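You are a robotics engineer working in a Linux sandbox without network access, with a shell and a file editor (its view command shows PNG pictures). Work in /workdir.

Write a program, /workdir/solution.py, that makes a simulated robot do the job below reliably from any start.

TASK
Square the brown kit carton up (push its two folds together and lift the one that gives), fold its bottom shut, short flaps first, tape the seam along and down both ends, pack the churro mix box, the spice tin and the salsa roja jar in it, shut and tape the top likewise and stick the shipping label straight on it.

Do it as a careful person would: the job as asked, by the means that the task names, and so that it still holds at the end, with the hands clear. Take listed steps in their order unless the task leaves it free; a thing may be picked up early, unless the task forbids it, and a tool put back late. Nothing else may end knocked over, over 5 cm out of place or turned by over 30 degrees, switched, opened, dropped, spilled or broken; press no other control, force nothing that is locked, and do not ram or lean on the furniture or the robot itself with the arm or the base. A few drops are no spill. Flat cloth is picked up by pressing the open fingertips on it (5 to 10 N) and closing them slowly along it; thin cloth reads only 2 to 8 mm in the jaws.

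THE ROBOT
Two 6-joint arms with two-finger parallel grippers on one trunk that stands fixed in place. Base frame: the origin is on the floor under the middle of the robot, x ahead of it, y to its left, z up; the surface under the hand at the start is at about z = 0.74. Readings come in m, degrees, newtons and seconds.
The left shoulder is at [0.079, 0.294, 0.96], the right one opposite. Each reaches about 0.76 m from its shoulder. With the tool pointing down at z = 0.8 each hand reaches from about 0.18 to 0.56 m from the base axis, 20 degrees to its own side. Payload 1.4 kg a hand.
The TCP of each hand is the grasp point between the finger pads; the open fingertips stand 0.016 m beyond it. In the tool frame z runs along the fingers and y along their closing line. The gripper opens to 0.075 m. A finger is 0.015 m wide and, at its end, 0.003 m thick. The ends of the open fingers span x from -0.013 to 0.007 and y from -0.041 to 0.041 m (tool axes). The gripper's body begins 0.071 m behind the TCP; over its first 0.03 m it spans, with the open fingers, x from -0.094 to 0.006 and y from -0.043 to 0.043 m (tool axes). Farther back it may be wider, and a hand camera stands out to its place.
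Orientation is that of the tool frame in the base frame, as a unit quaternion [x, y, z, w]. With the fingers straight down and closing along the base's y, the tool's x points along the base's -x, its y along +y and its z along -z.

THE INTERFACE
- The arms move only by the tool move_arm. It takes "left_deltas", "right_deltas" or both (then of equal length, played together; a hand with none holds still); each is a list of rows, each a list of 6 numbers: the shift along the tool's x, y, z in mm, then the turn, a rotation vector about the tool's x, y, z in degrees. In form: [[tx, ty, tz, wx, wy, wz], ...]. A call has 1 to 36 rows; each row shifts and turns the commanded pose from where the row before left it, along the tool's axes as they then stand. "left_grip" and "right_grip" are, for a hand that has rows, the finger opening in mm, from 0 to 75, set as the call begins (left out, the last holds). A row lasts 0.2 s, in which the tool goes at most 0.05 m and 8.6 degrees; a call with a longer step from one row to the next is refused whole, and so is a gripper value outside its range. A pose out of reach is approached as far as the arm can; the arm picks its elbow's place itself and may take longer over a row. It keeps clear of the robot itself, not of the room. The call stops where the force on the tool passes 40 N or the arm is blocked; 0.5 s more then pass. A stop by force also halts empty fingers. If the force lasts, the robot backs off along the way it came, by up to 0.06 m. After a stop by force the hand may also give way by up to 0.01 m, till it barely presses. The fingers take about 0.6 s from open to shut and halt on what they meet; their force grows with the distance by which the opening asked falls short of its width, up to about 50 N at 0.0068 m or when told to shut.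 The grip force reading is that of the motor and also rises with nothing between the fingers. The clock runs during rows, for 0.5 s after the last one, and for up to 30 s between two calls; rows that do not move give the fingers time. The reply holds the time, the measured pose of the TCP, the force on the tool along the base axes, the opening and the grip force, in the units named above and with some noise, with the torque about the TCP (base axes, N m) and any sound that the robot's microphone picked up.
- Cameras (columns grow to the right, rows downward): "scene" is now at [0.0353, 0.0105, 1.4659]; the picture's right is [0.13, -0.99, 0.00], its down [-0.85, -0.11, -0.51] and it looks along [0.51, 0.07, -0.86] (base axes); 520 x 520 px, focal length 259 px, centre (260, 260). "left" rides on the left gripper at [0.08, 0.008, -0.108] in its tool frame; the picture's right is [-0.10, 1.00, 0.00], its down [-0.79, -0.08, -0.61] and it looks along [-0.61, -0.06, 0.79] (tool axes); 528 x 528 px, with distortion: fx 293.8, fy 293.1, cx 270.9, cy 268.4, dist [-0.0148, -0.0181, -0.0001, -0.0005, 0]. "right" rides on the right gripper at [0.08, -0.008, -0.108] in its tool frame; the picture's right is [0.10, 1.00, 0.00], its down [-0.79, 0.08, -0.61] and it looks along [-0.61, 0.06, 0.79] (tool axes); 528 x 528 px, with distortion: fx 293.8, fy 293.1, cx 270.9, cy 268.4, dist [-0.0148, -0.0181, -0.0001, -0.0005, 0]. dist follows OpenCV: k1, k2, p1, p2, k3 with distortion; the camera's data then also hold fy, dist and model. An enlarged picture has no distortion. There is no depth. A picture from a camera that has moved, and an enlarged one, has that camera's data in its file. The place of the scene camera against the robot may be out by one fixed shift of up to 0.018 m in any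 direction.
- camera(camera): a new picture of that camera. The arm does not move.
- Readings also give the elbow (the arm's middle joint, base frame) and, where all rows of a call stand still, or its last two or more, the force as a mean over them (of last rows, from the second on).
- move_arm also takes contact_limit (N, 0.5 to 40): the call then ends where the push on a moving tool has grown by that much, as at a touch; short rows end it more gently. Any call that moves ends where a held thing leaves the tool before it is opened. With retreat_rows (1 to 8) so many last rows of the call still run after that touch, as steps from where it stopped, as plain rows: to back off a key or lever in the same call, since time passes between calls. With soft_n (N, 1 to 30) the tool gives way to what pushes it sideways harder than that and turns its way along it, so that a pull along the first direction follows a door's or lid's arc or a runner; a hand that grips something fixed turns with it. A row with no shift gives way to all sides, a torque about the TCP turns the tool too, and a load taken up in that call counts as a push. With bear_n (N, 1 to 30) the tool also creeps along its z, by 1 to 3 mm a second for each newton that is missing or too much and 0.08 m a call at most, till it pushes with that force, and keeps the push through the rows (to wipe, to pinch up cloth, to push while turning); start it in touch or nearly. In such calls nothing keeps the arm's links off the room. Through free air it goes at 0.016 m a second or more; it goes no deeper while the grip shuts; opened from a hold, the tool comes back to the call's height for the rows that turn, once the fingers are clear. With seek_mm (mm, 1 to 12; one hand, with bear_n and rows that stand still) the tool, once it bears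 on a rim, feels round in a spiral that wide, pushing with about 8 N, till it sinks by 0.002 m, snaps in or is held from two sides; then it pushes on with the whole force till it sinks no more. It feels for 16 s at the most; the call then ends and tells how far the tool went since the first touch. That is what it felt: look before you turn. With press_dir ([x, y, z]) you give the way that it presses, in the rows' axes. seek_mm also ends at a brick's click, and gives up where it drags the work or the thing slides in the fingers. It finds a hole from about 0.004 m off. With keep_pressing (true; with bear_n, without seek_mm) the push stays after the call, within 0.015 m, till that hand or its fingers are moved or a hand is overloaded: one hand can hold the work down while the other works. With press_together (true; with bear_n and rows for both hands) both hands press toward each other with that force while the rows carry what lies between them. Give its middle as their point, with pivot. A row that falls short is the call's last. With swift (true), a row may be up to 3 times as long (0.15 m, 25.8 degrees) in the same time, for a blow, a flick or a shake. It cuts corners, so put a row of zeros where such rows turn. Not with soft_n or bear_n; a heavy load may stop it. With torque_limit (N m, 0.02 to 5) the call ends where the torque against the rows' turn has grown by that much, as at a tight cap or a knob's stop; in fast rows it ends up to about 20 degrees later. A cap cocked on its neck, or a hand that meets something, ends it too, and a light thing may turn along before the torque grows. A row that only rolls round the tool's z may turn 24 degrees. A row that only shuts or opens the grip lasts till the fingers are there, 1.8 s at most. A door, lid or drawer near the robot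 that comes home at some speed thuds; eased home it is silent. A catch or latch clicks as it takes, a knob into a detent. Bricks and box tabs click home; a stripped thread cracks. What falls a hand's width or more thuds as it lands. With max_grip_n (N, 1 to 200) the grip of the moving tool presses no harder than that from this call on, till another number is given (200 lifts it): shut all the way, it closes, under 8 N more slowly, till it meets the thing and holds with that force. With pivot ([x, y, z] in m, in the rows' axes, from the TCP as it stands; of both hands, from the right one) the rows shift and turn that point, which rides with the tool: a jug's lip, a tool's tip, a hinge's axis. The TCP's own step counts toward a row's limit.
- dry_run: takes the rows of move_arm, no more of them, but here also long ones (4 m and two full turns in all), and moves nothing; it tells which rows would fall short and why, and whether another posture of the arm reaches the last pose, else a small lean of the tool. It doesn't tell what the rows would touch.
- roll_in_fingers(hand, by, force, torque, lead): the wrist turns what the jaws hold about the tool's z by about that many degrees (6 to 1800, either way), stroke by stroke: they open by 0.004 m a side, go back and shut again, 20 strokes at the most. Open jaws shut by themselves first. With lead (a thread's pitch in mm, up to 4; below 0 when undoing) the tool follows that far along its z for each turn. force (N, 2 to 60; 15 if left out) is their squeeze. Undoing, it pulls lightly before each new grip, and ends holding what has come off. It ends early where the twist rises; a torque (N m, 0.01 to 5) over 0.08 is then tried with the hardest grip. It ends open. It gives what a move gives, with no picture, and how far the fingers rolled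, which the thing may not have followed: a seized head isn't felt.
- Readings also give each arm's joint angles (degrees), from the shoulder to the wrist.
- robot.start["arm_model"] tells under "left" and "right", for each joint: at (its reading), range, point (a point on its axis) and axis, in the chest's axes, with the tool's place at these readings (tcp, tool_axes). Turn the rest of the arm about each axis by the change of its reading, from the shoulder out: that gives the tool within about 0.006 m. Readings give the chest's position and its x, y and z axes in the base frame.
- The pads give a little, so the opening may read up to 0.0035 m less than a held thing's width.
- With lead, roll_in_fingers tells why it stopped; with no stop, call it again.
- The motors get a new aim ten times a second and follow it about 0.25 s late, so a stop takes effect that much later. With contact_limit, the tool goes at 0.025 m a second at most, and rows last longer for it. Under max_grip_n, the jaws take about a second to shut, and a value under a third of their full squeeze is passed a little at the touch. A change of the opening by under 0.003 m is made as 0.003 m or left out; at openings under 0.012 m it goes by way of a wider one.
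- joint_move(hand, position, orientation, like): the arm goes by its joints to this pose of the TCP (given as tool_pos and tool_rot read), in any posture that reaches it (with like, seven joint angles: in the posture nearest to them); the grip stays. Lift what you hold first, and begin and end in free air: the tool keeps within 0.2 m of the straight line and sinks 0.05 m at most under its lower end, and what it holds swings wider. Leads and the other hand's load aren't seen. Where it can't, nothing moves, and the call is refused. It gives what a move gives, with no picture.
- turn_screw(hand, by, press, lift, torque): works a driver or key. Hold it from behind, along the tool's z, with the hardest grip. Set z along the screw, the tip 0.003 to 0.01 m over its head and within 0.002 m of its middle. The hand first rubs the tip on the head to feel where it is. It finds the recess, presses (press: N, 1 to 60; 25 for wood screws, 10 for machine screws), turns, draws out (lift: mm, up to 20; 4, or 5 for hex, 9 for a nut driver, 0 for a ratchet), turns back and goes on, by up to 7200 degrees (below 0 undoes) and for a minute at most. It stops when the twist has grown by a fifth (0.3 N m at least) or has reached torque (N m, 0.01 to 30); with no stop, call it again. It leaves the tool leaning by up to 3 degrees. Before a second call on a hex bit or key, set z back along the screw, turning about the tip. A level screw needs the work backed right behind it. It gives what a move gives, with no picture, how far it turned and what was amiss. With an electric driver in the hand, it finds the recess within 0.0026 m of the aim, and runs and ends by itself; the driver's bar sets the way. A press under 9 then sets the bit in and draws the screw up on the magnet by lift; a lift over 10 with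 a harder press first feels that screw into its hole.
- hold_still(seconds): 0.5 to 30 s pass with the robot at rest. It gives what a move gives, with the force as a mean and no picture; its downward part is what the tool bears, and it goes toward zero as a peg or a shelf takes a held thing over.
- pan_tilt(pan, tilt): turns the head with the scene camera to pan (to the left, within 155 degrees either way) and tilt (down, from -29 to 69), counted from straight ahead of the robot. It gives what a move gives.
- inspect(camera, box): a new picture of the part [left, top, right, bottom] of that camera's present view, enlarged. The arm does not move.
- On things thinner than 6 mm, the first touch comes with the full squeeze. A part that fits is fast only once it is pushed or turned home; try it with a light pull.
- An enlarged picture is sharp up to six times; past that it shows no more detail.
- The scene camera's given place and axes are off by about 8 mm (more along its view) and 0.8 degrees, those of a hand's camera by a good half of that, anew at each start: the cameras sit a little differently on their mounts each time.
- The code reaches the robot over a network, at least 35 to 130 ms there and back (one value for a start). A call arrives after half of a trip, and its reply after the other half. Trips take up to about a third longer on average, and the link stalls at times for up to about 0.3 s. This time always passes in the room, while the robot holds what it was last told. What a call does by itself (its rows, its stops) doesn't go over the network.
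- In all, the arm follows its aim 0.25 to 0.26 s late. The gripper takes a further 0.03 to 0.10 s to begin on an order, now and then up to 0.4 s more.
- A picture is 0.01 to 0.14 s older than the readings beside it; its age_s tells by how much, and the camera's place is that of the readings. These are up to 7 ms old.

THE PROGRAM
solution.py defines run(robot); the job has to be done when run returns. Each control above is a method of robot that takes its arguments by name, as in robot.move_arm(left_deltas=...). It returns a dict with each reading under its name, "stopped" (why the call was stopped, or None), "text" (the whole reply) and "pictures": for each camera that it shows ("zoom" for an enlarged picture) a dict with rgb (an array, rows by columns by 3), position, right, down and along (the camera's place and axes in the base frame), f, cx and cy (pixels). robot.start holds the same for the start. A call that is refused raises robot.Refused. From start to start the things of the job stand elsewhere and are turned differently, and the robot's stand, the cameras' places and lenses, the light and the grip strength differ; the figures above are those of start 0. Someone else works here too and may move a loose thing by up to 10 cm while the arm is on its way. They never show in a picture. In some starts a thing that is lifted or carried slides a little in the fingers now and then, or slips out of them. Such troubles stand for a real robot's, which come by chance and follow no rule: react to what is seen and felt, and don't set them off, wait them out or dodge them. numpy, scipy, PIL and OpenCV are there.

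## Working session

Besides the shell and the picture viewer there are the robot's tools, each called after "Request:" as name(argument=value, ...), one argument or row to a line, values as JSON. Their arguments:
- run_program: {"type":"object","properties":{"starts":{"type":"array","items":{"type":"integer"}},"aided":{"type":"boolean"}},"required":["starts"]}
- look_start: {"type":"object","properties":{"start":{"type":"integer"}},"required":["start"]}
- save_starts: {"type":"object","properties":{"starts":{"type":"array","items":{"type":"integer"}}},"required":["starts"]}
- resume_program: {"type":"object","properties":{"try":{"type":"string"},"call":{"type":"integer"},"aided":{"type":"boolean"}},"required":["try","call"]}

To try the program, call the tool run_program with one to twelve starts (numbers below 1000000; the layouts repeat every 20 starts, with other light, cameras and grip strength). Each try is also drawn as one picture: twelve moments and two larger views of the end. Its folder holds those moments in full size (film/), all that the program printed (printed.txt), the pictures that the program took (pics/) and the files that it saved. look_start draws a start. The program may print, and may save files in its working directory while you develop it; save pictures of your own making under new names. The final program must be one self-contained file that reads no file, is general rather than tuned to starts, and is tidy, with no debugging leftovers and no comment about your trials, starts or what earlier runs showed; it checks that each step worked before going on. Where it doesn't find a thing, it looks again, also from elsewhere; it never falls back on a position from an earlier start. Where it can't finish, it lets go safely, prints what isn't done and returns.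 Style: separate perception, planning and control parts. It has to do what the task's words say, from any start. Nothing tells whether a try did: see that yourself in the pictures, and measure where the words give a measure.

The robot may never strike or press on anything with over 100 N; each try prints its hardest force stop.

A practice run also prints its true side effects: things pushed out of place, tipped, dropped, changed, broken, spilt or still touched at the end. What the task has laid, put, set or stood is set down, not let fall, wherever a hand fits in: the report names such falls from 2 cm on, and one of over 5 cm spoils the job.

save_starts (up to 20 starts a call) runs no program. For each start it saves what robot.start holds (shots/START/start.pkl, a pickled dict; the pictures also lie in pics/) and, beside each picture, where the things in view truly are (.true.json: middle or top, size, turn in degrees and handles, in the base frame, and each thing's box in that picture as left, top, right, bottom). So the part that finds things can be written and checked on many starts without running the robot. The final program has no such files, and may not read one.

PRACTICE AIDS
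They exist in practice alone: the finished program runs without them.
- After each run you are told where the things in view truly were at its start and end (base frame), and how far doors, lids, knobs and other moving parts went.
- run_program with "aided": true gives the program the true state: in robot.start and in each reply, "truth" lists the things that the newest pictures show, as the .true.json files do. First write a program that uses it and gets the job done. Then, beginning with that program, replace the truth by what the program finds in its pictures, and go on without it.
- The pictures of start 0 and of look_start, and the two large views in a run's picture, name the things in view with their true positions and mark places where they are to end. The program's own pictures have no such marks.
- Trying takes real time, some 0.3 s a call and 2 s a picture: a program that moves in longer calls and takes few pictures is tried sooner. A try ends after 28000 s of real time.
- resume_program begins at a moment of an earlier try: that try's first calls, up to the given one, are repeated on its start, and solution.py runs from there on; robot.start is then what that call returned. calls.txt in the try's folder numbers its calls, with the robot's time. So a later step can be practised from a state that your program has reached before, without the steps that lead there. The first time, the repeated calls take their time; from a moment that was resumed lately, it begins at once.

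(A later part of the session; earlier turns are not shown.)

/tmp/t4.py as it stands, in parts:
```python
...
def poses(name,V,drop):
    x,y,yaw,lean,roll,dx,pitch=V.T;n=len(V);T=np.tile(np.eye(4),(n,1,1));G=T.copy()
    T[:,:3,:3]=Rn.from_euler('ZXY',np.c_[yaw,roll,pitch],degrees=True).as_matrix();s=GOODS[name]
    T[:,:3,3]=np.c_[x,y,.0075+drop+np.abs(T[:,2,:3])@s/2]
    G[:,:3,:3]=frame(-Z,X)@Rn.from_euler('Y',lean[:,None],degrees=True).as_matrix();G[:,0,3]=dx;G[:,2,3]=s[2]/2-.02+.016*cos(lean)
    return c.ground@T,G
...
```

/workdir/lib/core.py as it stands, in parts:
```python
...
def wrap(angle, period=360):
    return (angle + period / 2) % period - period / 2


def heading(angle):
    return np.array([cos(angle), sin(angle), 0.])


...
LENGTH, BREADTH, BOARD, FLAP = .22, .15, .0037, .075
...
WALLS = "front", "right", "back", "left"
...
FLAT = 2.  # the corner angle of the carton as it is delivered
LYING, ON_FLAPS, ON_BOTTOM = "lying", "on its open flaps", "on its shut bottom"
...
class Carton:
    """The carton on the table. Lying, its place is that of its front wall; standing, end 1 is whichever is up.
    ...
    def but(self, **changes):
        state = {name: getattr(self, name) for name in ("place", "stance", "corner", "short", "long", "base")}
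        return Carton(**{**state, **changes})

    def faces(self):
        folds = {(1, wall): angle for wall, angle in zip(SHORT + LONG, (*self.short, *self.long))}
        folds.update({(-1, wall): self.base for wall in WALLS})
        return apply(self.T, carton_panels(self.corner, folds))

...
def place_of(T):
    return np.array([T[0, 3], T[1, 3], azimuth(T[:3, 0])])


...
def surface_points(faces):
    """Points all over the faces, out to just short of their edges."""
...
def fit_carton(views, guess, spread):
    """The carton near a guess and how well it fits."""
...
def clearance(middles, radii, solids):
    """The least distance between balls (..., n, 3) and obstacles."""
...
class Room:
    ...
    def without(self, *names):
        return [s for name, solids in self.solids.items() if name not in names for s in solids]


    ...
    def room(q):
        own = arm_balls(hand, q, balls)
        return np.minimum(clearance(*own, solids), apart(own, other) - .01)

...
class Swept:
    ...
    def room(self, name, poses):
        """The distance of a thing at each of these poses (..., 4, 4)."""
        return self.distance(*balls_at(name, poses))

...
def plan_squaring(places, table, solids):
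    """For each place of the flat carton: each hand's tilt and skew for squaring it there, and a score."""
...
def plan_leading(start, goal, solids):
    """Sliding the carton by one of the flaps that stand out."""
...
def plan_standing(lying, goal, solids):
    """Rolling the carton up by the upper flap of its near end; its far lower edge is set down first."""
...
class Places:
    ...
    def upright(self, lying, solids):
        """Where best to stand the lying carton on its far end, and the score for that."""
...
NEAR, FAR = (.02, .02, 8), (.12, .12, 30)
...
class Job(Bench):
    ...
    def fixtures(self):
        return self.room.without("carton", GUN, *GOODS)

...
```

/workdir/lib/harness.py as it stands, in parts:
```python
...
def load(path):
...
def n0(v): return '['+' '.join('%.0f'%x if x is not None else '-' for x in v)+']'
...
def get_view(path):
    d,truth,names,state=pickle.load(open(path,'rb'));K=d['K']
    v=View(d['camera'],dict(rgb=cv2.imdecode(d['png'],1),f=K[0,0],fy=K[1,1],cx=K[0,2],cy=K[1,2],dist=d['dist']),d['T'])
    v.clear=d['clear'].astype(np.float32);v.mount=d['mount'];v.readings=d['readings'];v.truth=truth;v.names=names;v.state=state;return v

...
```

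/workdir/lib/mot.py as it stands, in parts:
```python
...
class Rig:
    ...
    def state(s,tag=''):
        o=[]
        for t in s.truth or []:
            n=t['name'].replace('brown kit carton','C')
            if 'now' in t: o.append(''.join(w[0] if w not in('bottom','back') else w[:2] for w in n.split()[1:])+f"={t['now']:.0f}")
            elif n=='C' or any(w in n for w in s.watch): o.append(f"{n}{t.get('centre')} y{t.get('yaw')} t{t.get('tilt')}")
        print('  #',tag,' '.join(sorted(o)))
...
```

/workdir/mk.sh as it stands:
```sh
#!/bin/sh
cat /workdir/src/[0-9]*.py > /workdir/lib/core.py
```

View /workdir/m.png

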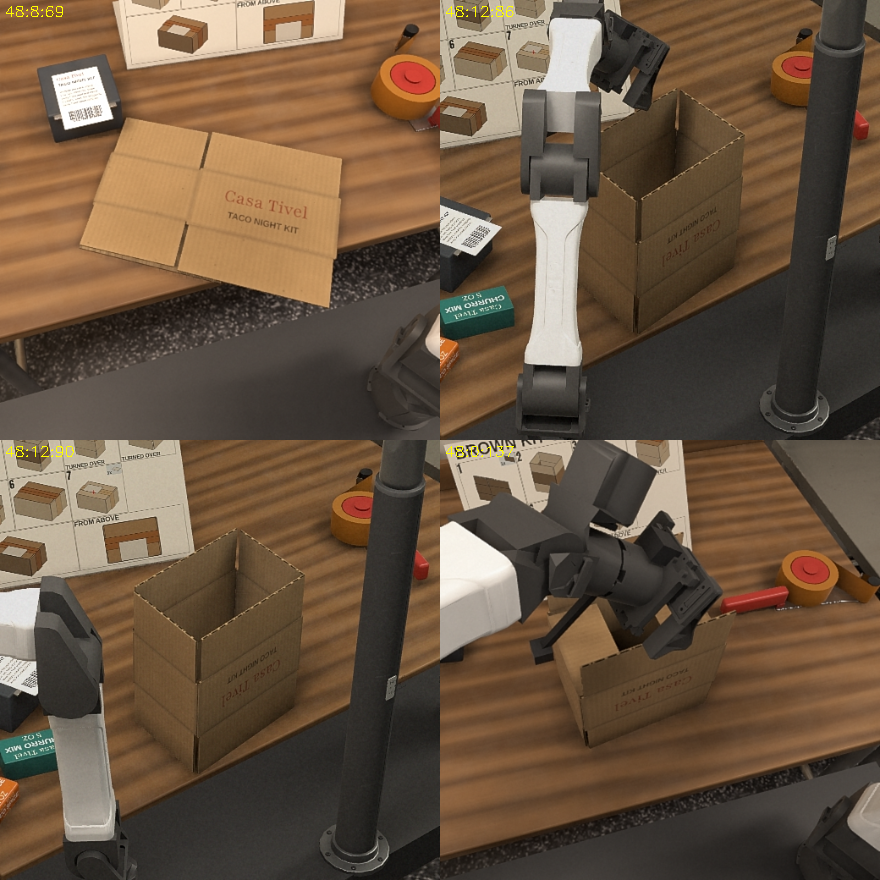

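```bash
cd /workdir
cat > dev/vb.py <<'E'
"""python dev/vb.py RUN [-v] : carton fits on saved scene views, guess = truth + noise"""
import sys;sys.path.insert(0,'/workdir/lib')
from harness import *
import harness,time
from multiprocessing import Pool
def truth_carton(v):
    T=v.truth;c=v.state[0];t=T.get('brown kit carton')
    if not t or c is None: return None
    cor=None
    for k,x in T.items():
        if 'left wall' in k: cor=x['now']
        if 'back wall' in k: cor=180-x['now']
    end='top' if c.stance==ON_BOTTOM else 'bottom'
    fl=[T.get(f'brown kit carton {w} {end} flap',{}).get('now') for w in WALLS]
    if cor is None or None in fl: return None
    p=np.array(t['centre'])
    if c.stance==LYING:
        if p[2]>.76: return None
        return c.but(place=(p[0],p[1],c.place[2]+wrap(t['yaw']-c.place[2],180)),corner=max(cor,FLAT) if cor>4 else FLAT)
    if abs(t['tilt']-90)>3: return None
    yaw=c.place[2]+wrap(t['yaw']-c.place[2],180);n=heading(yaw+90)[:2];s=np.sign((c.place[:2]-p[:2])@n)
    # bottom up: front wall is the near one, seen upside down
    if s>0: g=c.but(corner=180-cor if FLIP else cor,short=(fl[3],fl[1]),long=(fl[2],fl[0]))
    else: g=c.but(corner=cor,short=(fl[3],fl[1]),long=(fl[0],fl[2]))
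    g=g.but(place=(0,0,yaw));w=g.faces()[:4].mean(1);k=np.argmin(s*w[:,:2]@n)
    return g.but(place=(*(p[:2]-w[k,:2]+BOARD/2*-s*n),yaw))
FLIP=False
def job(path):
    v=get_view(path)
    if v.camera!='scene' or 'sight_carton' not in v.names: return None
    t=truth_carton(v)
    if t is None or t.stance==LYING and t.corner<60 or abs(t.corner-90)>12: return None
    r=np.random.default_rng(int(path[-7:-4]));q=lambda a:np.where(a<20,0,np.where(a>75,90,a+r.normal(0,6,2)))
    g=t.but(place=t.place+r.normal(0,1,3)*[.007,.007,3],corner=90,short=q(t.short),long=q(t.long))
    t0=time.process_time();c,fit=fit_carton([v],g,NEAR)
    return path.split('/')[-2][9:],int(path[-7:-4]),t.stance[:8],fit,(c.place-t.place)*[1e3,1e3,1],c.corner-t.corner,t.corner,np.r_[t.short,t.long],time.process_time()-t0
if __name__=='__main__':
    paths=sorted(p for r in sys.argv[1].split(',') for p in glob.glob(f'/workdir/runs/{int(r):03d}_start*/view_*.pkl'))
    R=[r for r in Pool(2).map(job,paths) if r];bad=0;E=[]
    for s in sorted({r[0] for r in R}):
        rs=[r for r in R if r[0]==s];med=np.median([r[4] for r in rs],0)*[1,1,0]
        print('start',s,len(rs),'bias',n0(med),'fit %.2f'%np.median([r[3] for r in rs]))
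        for r in rs:
            e=r[4]-med;E.append([*e,r[5]]);b=np.hypot(*e[:2])>8 or abs(e[2])>3 or r[3]<.3;bad+=b
            if b and '-v' in sys.argv: print('  ',r[1],r[2],'%.2f'%r[3],n0(e),'dc%.0f'%r[5],'c%.0f'%r[6],n0(r[7]))
    print('bad',bad,'of',len(R),'median abs',np.median(np.abs(E),0).round(1),'p90',np.percentile(np.abs(E),90,0).round(1),'time %.2f'%np.mean([r[8] for r in R]))
E
./mk.sh; time python dev/vb.py 48 -v
```

```text
start 0 18 bias [9 -4 -0] fit 0.63
   147 on its o 0.54 [3 -0 -3] dc2 c87 [92 87 -1 -1]
   198 on its o 0.64 [-5 12 1] dc-4 c92 [92 87 45 1]
   200 on its o 0.61 [-0 11 1] dc-4 c92 [92 87 45 1]
   210 on its o 0.00 [9 0 4] dc3 c87 [92 89 15 45]
start 1 21 bias [-6 -10 -0] fit 0.66
   226 on its o 0.59 [-1 10 -2] dc-5 c92 [99 91 53 -1]
   267 on its o 0.00 [-2 -11 12] dc-1 c87 [88 91 35 53]
start 10 4 bias [-14 -2 -0] fit 0.72
start 12 19 bias [-7 -5 -0] fit 0.61
   86 on its o 0.29 [-1 -5 3] dc5 c82 [0 -0 1 0]
   88 on its o 0.22 [9 -22 8] dc9 c82 [0 -0 1 0]
   90 on its o 0.19 [6 -20 9] dc7 c82 [0 -0 1 0]
   91 on its o 0.25 [0 0 -0] dc4 c82 [0 -0 1 0]
   104 on its o 0.54 [2 -8 -0] dc10 c82 [0 -0 1 0]
   162 on its o 0.60 [-2 9 -0] dc-3 c92 [94 92 -1 -1]
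   165 on its o 0.58 [-2 9 -0] dc-3 c92 [94 92 -1 -1]
   167 on its o 0.65 [-2 9 -0] dc-3 c92 [94 92 -1 -1]
   178 on its o 0.58 [-1 9 -1] dc-3 c91 [94 92 -1 -1]
start 13 4 bias [-0 -9 -0] fit 0.72
start 16 20 bias [-1 -0 -0] fit 0.64
   155 on its o 0.58 [1 10 -0] dc-4 c92 [88 89 35 1]
   157 on its o 0.62 [5 10 -3] dc-7 c92 [88 89 35 1]
   206 on its o 0.41 [11 -0 -3] dc-1 c88 [87 89 53 1]
start 3 14 bias [-8 -14 -0] fit 0.69
   70 lying 0.82 [-3 8 -0] dc-0 c89 [0 0 0 0]
start 5 4 bias [-3 -6 -0] fit 0.65
   91 on its o 0.29 [0 -4 -2] dc5 c87 [0 -0 1 1]
start 6 4 bias [-2 -11 0] fit 0.63
   62 lying 0.58 [-3 8 0] dc1 c85 [0 0 0 0]
   65 lying 0.68 [-3 9 0] dc1 c85 [0 0 0 0]
   73 on its o 0.48 [4 -9 1] dc14 c83 [0 -0 1 0]
   87 on its o 0.69 [3 -8 1] dc13 c83 [0 -0 1 0]
start 8 22 bias [2 -4 -0] fit 0.55
   219 on its o 0.29 [2 -2 -0] dc2 c89 [93 88 53 1]
   252 on its o 0.71 [-6 7 0] dc-1 c91 [93 88 53 1]
bad 26 of 130 median abs [1.7 1.6 0.9 3.4] p90 [4.8 8.6 2.3 5.8] time 0.25
real	0m23.790s
user	0m37.755s
sys	0m3.698s
```

```bash
cd /workdir; sed -i 's/^FLIP=False/FLIP=True/' dev/vb.py; python dev/vb.py 48,47 -v
```

```text
start 0 18 bias [7 2 -0] fit 0.62
   210 on its o 0.00 [11 -6 4] dc3 c87 [92 89 15 45]
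start 1 21 bias [-8 -3 -0] fit 0.68
   267 on its o 0.00 [-0 -17 12] dc-1 c87 [88 91 35 53]
start 10 4 bias [-14 -2 -0] fit 0.72
start 12 19 bias [-8 -0 -0] fit 0.59
   86 on its o 0.27 [-3 10 4] dc-11 c98 [0 -0 1 0]
   88 on its o 0.21 [7 -7 7] dc-7 c98 [0 -0 1 0]
   90 on its o 0.20 [2 -4 9] dc-8 c98 [0 -0 1 0]
   91 on its o 0.27 [-2 16 -0] dc-12 c98 [0 -0 1 0]
start 13 4 bias [-1 -4 -0] fit 0.70
start 16 36 bias [-3 6 -0] fit 0.66
start 3 14 bias [-9 -7 -0] fit 0.70
start 5 4 bias [-4 -2 -0] fit 0.65
start 6 4 bias [-4 -2 0] fit 0.50
start 8 22 bias [1 -0 -0] fit 0.57
   219 on its o 0.23 [2 -2 -0] dc-1 c91 [93 88 53 1]
bad 7 of 146 median abs [1.3 0.7 0.8 0.7] p90 [4.4 3.3 2.3 3.5] time 0.26
```

```bash
cd /workdir; for s in 16 6 12 13 8; do grep -E "square/stroke" runs/048_start$s/trace.txt | tail -3 | cut -c1-170| sed 's/square_up.square.stroke//'; done; grep -n "def solid\|def Swept" src/*.py | head -2; cat src/56_packing.py | sed -n 1,125p
```

```text
48 75s  L lag[7 -3 2] F[-8 6 0] w0 R lag[-6 -1 4] F[5 1 3] w6 | [501 -72 742] -103 0 c52 [0 -0 0 0]  
49 78s  L lag[4 -3 1] F[-1 -2 3] w0 R lag[2 1 1] F[3 2 4] w6 | [501 -79 747] -102 3 c135 [0 -0 0 0]  
51 86s  L lag[1 -0 -3] F[1 -1 0] w0 R lag[-0 -2 -2] F[-1 -4 -0] w6 | [500 -69 742] -103 0 c89 [0 -0 0 0]  
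58 91s  L lag[8 -6 1] F[-4 1 2] w0 R lag[-11 -5 4] F[7 1 3] w7 | [475 -158 742] -102 0 c54 [0 -0 0 0]  
59 94s  L lag[1 -3 0] F[0 -0 3] w0 R lag[2 -3 3] F[4 -1 4] w7 | [475 -161 748] -103 3 c132 [0 -0 0 0]  
61 102s  L lag[2 -3 -4] F[0 7 -3] w0 R lag[-1 2 -0] F[-0 1 -0] w7 | [475 -153 742] -103 0 c85 [0 -0 0 0]  
71 110s  L lag[6 -5 0] F[-7 1 2] w0 R lag[-7 -3 6] F[8 1 4] w6 | [450 -169 742] -106 0 c53 [0 -0 0 0]  
72 113s  L lag[-0 -3 -1] F[-2 -1 3] w0 R lag[5 -1 3] F[6 -0 3] w6 | [450 -173 747] -106 2 c132 [0 -0 0 0]  
74 121s  L lag[5 0 -0] F[1 3 -2] w0 R lag[-1 1 1] F[-0 3 -0] w6 | [449 -167 742] -107 0 c85 [0 -0 0 0]  
55 86s  L lag[6 -5 1] F[-5 -3 4] w0 R lag[-12 -4 6] F[6 3 2] w6 | [432 -36 742] -91 0 c55 [0 -0 0 0]  
56 90s  L lag[0 -2 1] F[-1 -1 3] w0 R lag[2 -5 1] F[4 -2 4] w6 | [431 -40 749] -92 4 c135 [0 -0 0 0]  
58 98s  L lag[0 -1 -3] F[2 -1 -2] w0 R lag[-0 -1 -2] F[-0 -1 -2] w6 | [431 -29 742] -92 0 c89 [0 -0 0 0]  
123 197s  L lag[7 -4 -0] F[-6 -4 3] w0 R lag[-5 -1 4] F[7 4 2] w6 | [402 -95 742] -101 0 c53 [0 0 0 0]  
124 200s  L lag[-0 -1 -0] F[-2 1 2] w0 R lag[3 -2 1] F[4 -2 4] w6 | [401 -99 749] -102 4 c135 [0 0 0 0]  
126 208s  L lag[1 -2 -3] F[-0 3 -3] w0 R lag[-3 0 1] F[-1 -2 -0] w6 | [403 -85 742] -102 0 c89 [0 0 0 0]  
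src/50_room.py:21:def solid(T, size, middle=(0, 0, 0)):


# ======================================================================================
# Planning: packing and labelling
# ======================================================================================

FLOOR = 2 * BOARD + .004  # the height at which goods are let go

# The least and the most x, y, yaw, roll and pitch at which each of the goods is let go, in the carton's plan.
# Only the tin is low enough to lie where the short flaps swing down.
SLOTS = {BOX: ((0, -.042, 178, 0, -4), (0, -.032, 182, 22, 6)),
         TIN: ((.058, .03, 170, -22, -4), (.062, .04, 188, 0, 9)),
         JAR: ((-.018, .026, 150, -22, -6), (-.013, .04, 210, 0, 9))}


def improve(score, values, low, high, rounds=5, count=30):
    """A random search from each row of values on; gives the best values and their scores."""
    random = np.random.default_rng(0)
    for k in range(rounds):
        steps = random.normal(0, .4 * .6 ** k, (len(values), count, len(low))) * np.subtract(high, low)
        steps[:, 0] = 0
        trials = np.clip(values[:, None] + steps, low, high)
        scores = score(trials)
        values = trials[np.arange(len(values)), scores.argmax(1)]
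    return values, scores.max(1)


def symmetries(name):
    return np.array([planar(0, 0, yaw, 0) for yaw in range(0, 360, 30 if name == JAR else 180)])


def in_carton(carton, name, values, height):
    """Poses of one of the goods for values (..., 5) as in SLOTS, with its lowest edge at the height."""
    T = np.zeros(values.shape[:-1] + (4, 4))
    T[..., :3, :3] = Rotation.from_euler("ZXY", values[..., 2:].reshape(-1, 3), degrees=True).as_matrix().reshape(T[..., :3, :3].shape)
    T[..., :2, 3], T[..., 2, 3], T[..., 3, 3] = values[..., :2], height + np.abs(T[..., 2, :3]) @ GOODS[name] / 2, 1
    return carton.ground @ T


def resting_in(name, T):
    """Where in the carton's plan a thing comes to lie that is let go at the pose T."""
    return planar(T[0, 3], T[1, 3] - .025 * T[1, 2], azimuth(T[:3, 0]), 2 * BOARD + GOODS[name][2] / 2)


def packing_room(carton, name, poses, grips, beside):
    """How much room the left hand and the thing have; touching other goods matters less than touching the carton."""
    faces = carton.faces()
    boards = sheets(np.concatenate([faces[:4], faces[5::2]]))
    q, margin = inverse(LEFT, poses @ grips)
    hand = arm_balls(LEFT, q, hand_balls(gripped_width(name) + .008))
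    outline = np.unique(SHAPES[name][0].reshape(-1, 3).round(4), axis=0)
    thing = outline @ np.swapaxes(poses[..., :3, :3], -1, -2) + poses[..., None, :3, 3]
    soft = np.minimum(clearance(thing, 0, boards + beside), clearance(*hand, beside))
    return np.minimum(np.minimum(clearance(*hand, boards), soft + .005), (margin - 4) / 300)


def plan_packing_grasps(carton, name, beside):
    """The best grasps on one of the goods, and the room that each leaves in the carton."""
    reach = (GOODS[name][0] - GOODS[name][1]) / 2 * .95
    grips = np.array([pose([x, 0, GOODS[name][2] / 2 - .02 + .016 * cos(lean)], frame(-Z, X) @ rot(Y, lean))
                      for lean in range(-45, 10, 9) for x in sorted({-reach, 0, reach})])
    low, high = SLOTS[name]
    rooms = improve(lambda v: packing_room(carton, name, in_carton(carton, name, v, FLOOR), grips[:, None], beside),
                    np.tile(np.mean(SLOTS[name], 0), (len(grips), 1)), low, high)[1]
    best = [k for k in np.argsort(-rooms)[:3 if name == JAR else 6] if rooms[k] > min(.004, rooms.max() - .002)]
    return grips[best], rooms[best]


def roominess(carton):
    return min(.006, *(plan_packing_grasps(carton, name, [])[1][0] for name in (BOX, JAR)))


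def packing_picks(name, poses, grips, rooms, solids):
    """Scores (poses, symmetries, grips) for picking one of the goods up with each packing grasp."""
    turned = symmetries(name)[:, None] @ grips
    picks = handling(LEFT, poses, turned.reshape(-1, 4, 4), solids).reshape(len(poses), len(turned), -1)
    return graded(np.minimum(picks, .4), -100 * rooms)


def plan_packing_way(carton, name, grip, beside):
    """Tool poses from the carton's floor up to above its flaps."""
    low, high = np.array(SLOTS[name])
    values, way = np.mean(SLOTS[name], 0)[None], []
    for rise, play in ((0, 0), (.022, 1), (.05, 1), (.08, 1), (.115, 1), (.15, .5), (.19, 0)):
        def score(trials):
            room = packing_room(carton, name, in_carton(carton, name, trials, FLOOR + rise), grip, beside)
            return np.minimum(room, .025) - np.abs(trials - values[:, None]) @ [.02, .02, 2e-5, 2e-5, 2e-5]

        values = improve(score, values, low, high, count=50)[0]
        way.append(in_carton(carton, name, values[0], FLOOR + rise) @ grip)
        low, high = values[0] + play * np.outer([-1, 1], [.012, .014, 6, 9, 4])
    return np.array(way)


PINCH, PINCH_GAP = np.array([0, -.042, 0]), .02  # where the fingertips meet on the label's overhang
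TAPPING = 7.


def plan_label(label, carton, solids):
    """The left hand's pinch, the label's pose in it and on the carton, the way to lay it and the right hand's taps on it."""
    boards = sheets(carton.faces())
    styles = np.array(list(itertools.product(range(-60, 61, 15), (-1, 1), (0, 10, 20, 30))))
    flat = np.array([placed(rot(Z, yaw) @ frame(Y, side * X), fingertip(), PINCH + .02 * sin(yaw) * X) for yaw, side, _ in styles])
    pinches = flat @ np.array([about(fingertip(), X, -side * pitch) for _, side, pitch in styles])
    strokes = label @ np.stack([pinches @ pose(-.045 * Z), pinches, pose(.07 * Z) @ pinches], 1)
    picks = graded(merit(LEFT, strokes, hand_balls(PINCH_GAP), solids + boards, .005), np.abs(styles) @ [.004, 0, .012])
    best = -9, None
    for side, tilt in itertools.product((-1, 1), (28, 35, 42)):
        spot = carton.lid @ planar(0, side * (FLANK - LABEL_SIZE[0] / 2 - .003), -90, BOARD)
        arc = [spot @ pose([0, ahead, up]) @ about(PINCH, X, -tilt) for ahead, up in ((.025, .11), (.025, .07), (.009, .04), (0, .011))]
        layings = np.array(arc) @ flat[:, None]
        scores = graded(np.minimum(merit(LEFT, layings, hand_balls(.008), solids + boards, .004), picks + 1), tilt / 100 - picks)
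        k = scores.argmax()
        if scores[k] > best[0]:
            best = scores[k], (pinches[k], inv(flat[k]), spot, layings[k])
    if best[1] is None:
        return None, -9
    spot, laying = best[1][2:]
    styles = np.array(list(itertools.product((0, 15, 30, 45), (-1, 1))))
    axes = np.array([carton.lid[:3, :3] @ rot(Y, lean) @ frame(-Z, side * X) for lean, side in styles])
    taps = at_tips(axes[:, None], apply(spot, [(0, y, 0) for y in np.linspace(.046, -.046, 5)]))
    merits = touching(RIGHT, approached(taps, .03 * Z), [boards], solids, .056)
    room = apart(arm_balls(RIGHT, inverse(RIGHT, taps[:, 0])[0], hand_balls(.04)), arm_balls(LEFT, inverse(LEFT, laying[-1])[0], hand_balls(0)))
    taps, score = pick(taps, np.minimum(merits, room / .03 - .3), styles[:, 0] / 150)
    return (*best[1], taps), min(best[0], score)
```

```bash
cd /workdir; cat > /tmp/a.py <<'E'
import sys;sys.path.insert(0,'/workdir/lib')
from harness import *
b,_,_=pickle.load(open('/workdir/runs/048_start10/ck_1.pkl','rb'))
print(b.table,b.carton.place,b.places.squaring,b.places.taping,b.places.packing,{k:place_of(v) for k,v in b.poses.items()})
S=b.room.without('carton')
for nm,sol in (('all',S),('fix',b.fixtures()),('table',S[:3])):
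  print(nm,b.places.upright(b.carton,sol)[1])
  for x in (.32,.36,.4,.44):
    print(x,[ '%.1f'%plan_standing(b.carton,Carton((x,y,yaw),ON_FLAPS),sol)[1] for y in (-.16,-.1,-.04) for yaw in (-90,-80,-70)])
for d in [(0,0,0),(.02,0,0),(.04,0,0),(0,0,-5),(0,.03,0),(0,.06,0),(.02,.03,0),(0,-.04,-5),(.03,-.04,-8)]:
    c=b.carton.but(place=b.carton.place+d);print(d,'%.2f %.2f %.3f'%(b.places.upright(c,S)[1],plan_leading(b.carton,c,S)[1],clearance(surface_points(c.faces()),.005,S[1:])))
E
python /tmp/a.py
```

```text
(np.float64(0.19500000000000003), np.float64(0.4400000000000013), np.float64(-0.7649999999999998)) [  0.366  -0.152 -98.767] [   0.37   -0.17 -102.  ] [  0.425  -0.165 -82.   ] [  0.37  -0.06 -90.  ] {'churro mix box': array([   0.377,    0.126, -109.595]), 'spice tin': array([  0.284,   0.167, -84.266]), 'salsa roja jar': array([  0.288,   0.3  , -83.378]), 'tape gun': array([  0.516,  -0.406, -89.215]), 'label': array([   0.494,    0.178, -125.135])}
all -9.0
0.32 ['-9.0', '-9.0', '-9.0', '-9.0', '-9.0', '-9.0', '-9.0', '-9.0', '-9.0']
0.36 ['-9.0', '-9.0', '-9.0', '-9.0', '-9.0', '-9.0', '-9.0', '-9.0', '-9.0']
0.4 ['-9.0', '-9.0', '-9.0', '-9.0', '-9.0', '-9.0', '-9.0', '-9.0', '-9.0']
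0.44 ['-9.0', '-9.0', '-9.0', '-9.0', '-9.0', '-9.0', '-9.0', '-9.0', '-9.0']
fix -9.0
0.32 ['-9.0', '-9.0', '-9.0', '-9.0', '-9.0', '-9.0', '-9.0', '-9.0', '-9.0']
0.36 ['-9.0', '-9.0', '-9.0', '-9.0', '-9.0', '-9.0', '-9.0', '-9.0', '-9.0']
0.4 ['-9.0', '-9.0', '-9.0', '-9.0', '-9.0', '-9.0', '-9.0', '-9.0', '-9.0']
0.44 ['-9.0', '-9.0', '-9.0', '-9.0', '-9.0', '-9.0', '-9.0', '-9.0', '-9.0']
table -9.0
0.32 ['-9.0', '-9.0', '-9.0', '-9.0', '-9.0', '-9.0', '-9.0', '-9.0', '-9.0']
0.36 ['-9.0', '-9.0', '-9.0', '-9.0', '-9.0', '-9.0', '-9.0', '-9.0', '-9.0']
0.4 ['-9.0', '-9.0', '-9.0', '-9.0', '-9.0', '-9.0', '-9.0', '-9.0', '-9.0']
0.44 ['-9.0', '-9.0', '-9.0', '-9.0', '-9.0', '-9.0', '-9.0', '-9.0', '-9.0']
(0, 0, 0) -9.00 -9.00 0.069
(0.02, 0, 0) 0.10 -9.00 0.061
(0.04, 0, 0) 0.42 -9.00 0.058
(0, 0, -5) 0.07 -9.00 0.069
(0, 0.03, 0) -9.00 -9.00 0.072
(0, 0.06, 0) -9.00 -9.00 0.043
(0.02, 0.03, 0) 0.38 -9.00 0.070
(0, -0.04, -5) -9.00 -9.00 0.046
(0.03, -0.04, -8) 0.58 -9.00 0.023
```

```bash
cd /workdir; cat > /tmp/a.py <<'E'
import sys;sys.path.insert(0,'/workdir/lib')
from harness import *
b,_,_=pickle.load(open('/workdir/runs/048_start10/ck_1.pkl','rb'))
S=b.fixtures()
for yaw in (-108,-102,-95):
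  print('yaw',yaw)
  for x in (.34,.37,.4,.43,.46):
    P=[(x,y,yaw) for y in (-.23,-.2,-.17,-.14,-.11,-.08)]
    print(x,'  '.join('%4.1f/%4.1f'%(max(s,-9),b.places.upright(Carton(np.add(p,(-.003,.018,-1))),S)[1]) for p,(_,s) in zip(P,plan_squaring(P,b.table,S))))
E
python /tmp/a.py; cat lib/rooms.py | head -40; cat dev/m2.py
```

```text
yaw -108
0.34  1.8/-9.0   1.9/-9.0   1.9/-0.2   1.6/-0.2   1.6/-0.2  -8.0/-9.0
0.37  1.8/ 0.3   1.8/ 0.4   1.8/ 0.6  -8.0/ 0.3  -8.0/ 0.1  -8.0/-0.2
0.4  1.8/ 0.6   1.7/ 0.6   0.9/ 0.6  -8.0/ 0.8  -8.0/ 0.8  -8.0/ 0.5
0.43  1.8/ 0.6   1.4/ 0.6  -8.0/ 0.6  -8.0/ 0.6  -8.0/ 0.8  -8.0/ 0.7
0.46  1.7/ 0.6   1.6/ 0.6  -8.0/ 0.6  -8.0/ 0.6  -8.0/ 0.8  -8.0/ 0.8
yaw -102
0.34  1.7/-9.0   1.8/-9.0   1.9/-9.0   1.8/-9.0   1.8/-9.0  -8.0/-9.0
0.37  1.7/-9.0   1.8/-0.5   1.7/-0.1   1.6/ 0.1  -8.0/ 0.1  -8.0/-0.1
0.4  1.7/ 0.1   1.8/ 0.4   1.4/ 0.6  -8.0/ 0.6  -8.0/ 0.6  -8.0/ 0.5
0.43  1.7/ 0.6   1.7/ 0.6  -8.1/ 0.6  -8.0/ 0.6  -8.0/ 0.8  -8.0/ 0.8
0.46  1.7/ 0.6   1.2/ 0.6  -8.1/ 0.6  -8.1/ 0.6  -8.0/ 0.6  -8.0/ 0.8
yaw -95
0.34  1.6/-9.0   1.7/-9.0   1.8/-9.0   1.8/-9.0   1.9/-9.0   1.8/-9.0
0.37  1.6/-9.0   1.7/-9.0   1.8/-9.0   1.7/-9.0   1.6/-9.0  -8.0/-9.0
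0.4  1.5/-9.0   1.7/-9.0   1.5/-0.1   1.4/ 0.4  -8.1/ 0.4  -8.0/ 0.4
0.43  1.4/ 0.1   1.7/ 0.4   1.3/ 0.6  -8.1/ 0.6  -8.1/ 0.6  -8.0/ 0.8
0.46  1.1/ 0.5   1.5/ 0.6  -8.2/ 0.6  -8.1/ 0.6  -8.1/ 0.6  -8.1/ 0.8
import sys;sys.path.insert(0,'/workdir/lib')
from mock import *
np.set_printoptions(precision=2,suppress=True,linewidth=200)
def room_of(l):
    r=Room();r.solids[LEAFLET]=leaflet_solids(l['leaflet']);T=resting(LABEL,*l['things'][LABEL]);r.solids['feeder']=[solid(T,FEEDER_SIZE,FEEDER_MIDDLE)];r.solids[LABEL]=thing_solids(LABEL,T);return r
if __name__=='__main__':
  for s in (5,8,11,2,0):
    l=LAY[s];c=Carton(l['carton'],corner=FLAT);r=room_of(l)
    for h,sts in ((LEFT,[(10,0),(10,20),(20,30),(30,30)]),(RIGHT,[(0,0),(0,-30),(16,-10)])):
      for st in sts:
        P=squaring_strokes(c,dict.fromkeys(HANDS,st))[h];q,m=inverse(h,P);cl=clearance(*arm_balls(h,q,hand_balls(0)),r.without())
        print(s,h,st,m.round(),(cl*1e3).round(),q[m.argmin()].round())
import sys;sys.path.insert(0,'/workdir/lib')
from rooms import *
import time
for k in range(12):
    l=LAY[k];S=room_of(l).without();t=time.time();P=Places(Carton(l['carton'],corner=FLAT),l['table'],S,thing_solids(GUN,resting(GUN,*l['things'][GUN])));t=time.time()-t
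    g,s=P.upright(Carton(P.squaring+DRIFT),S);L=Carton(P.turning,short=90,long=90);g2,s2=P.upright(L,S)
    print(k,P.squaring,'%.1f'%P.squaring_score,g.place,'%.1f'%s,P.turning,'%.1f'%plan_turning(L.but(stance=ON_FLAPS),L,-90,S)[1],g2.place,'%.1f %.1fs'%(s2,t))
```

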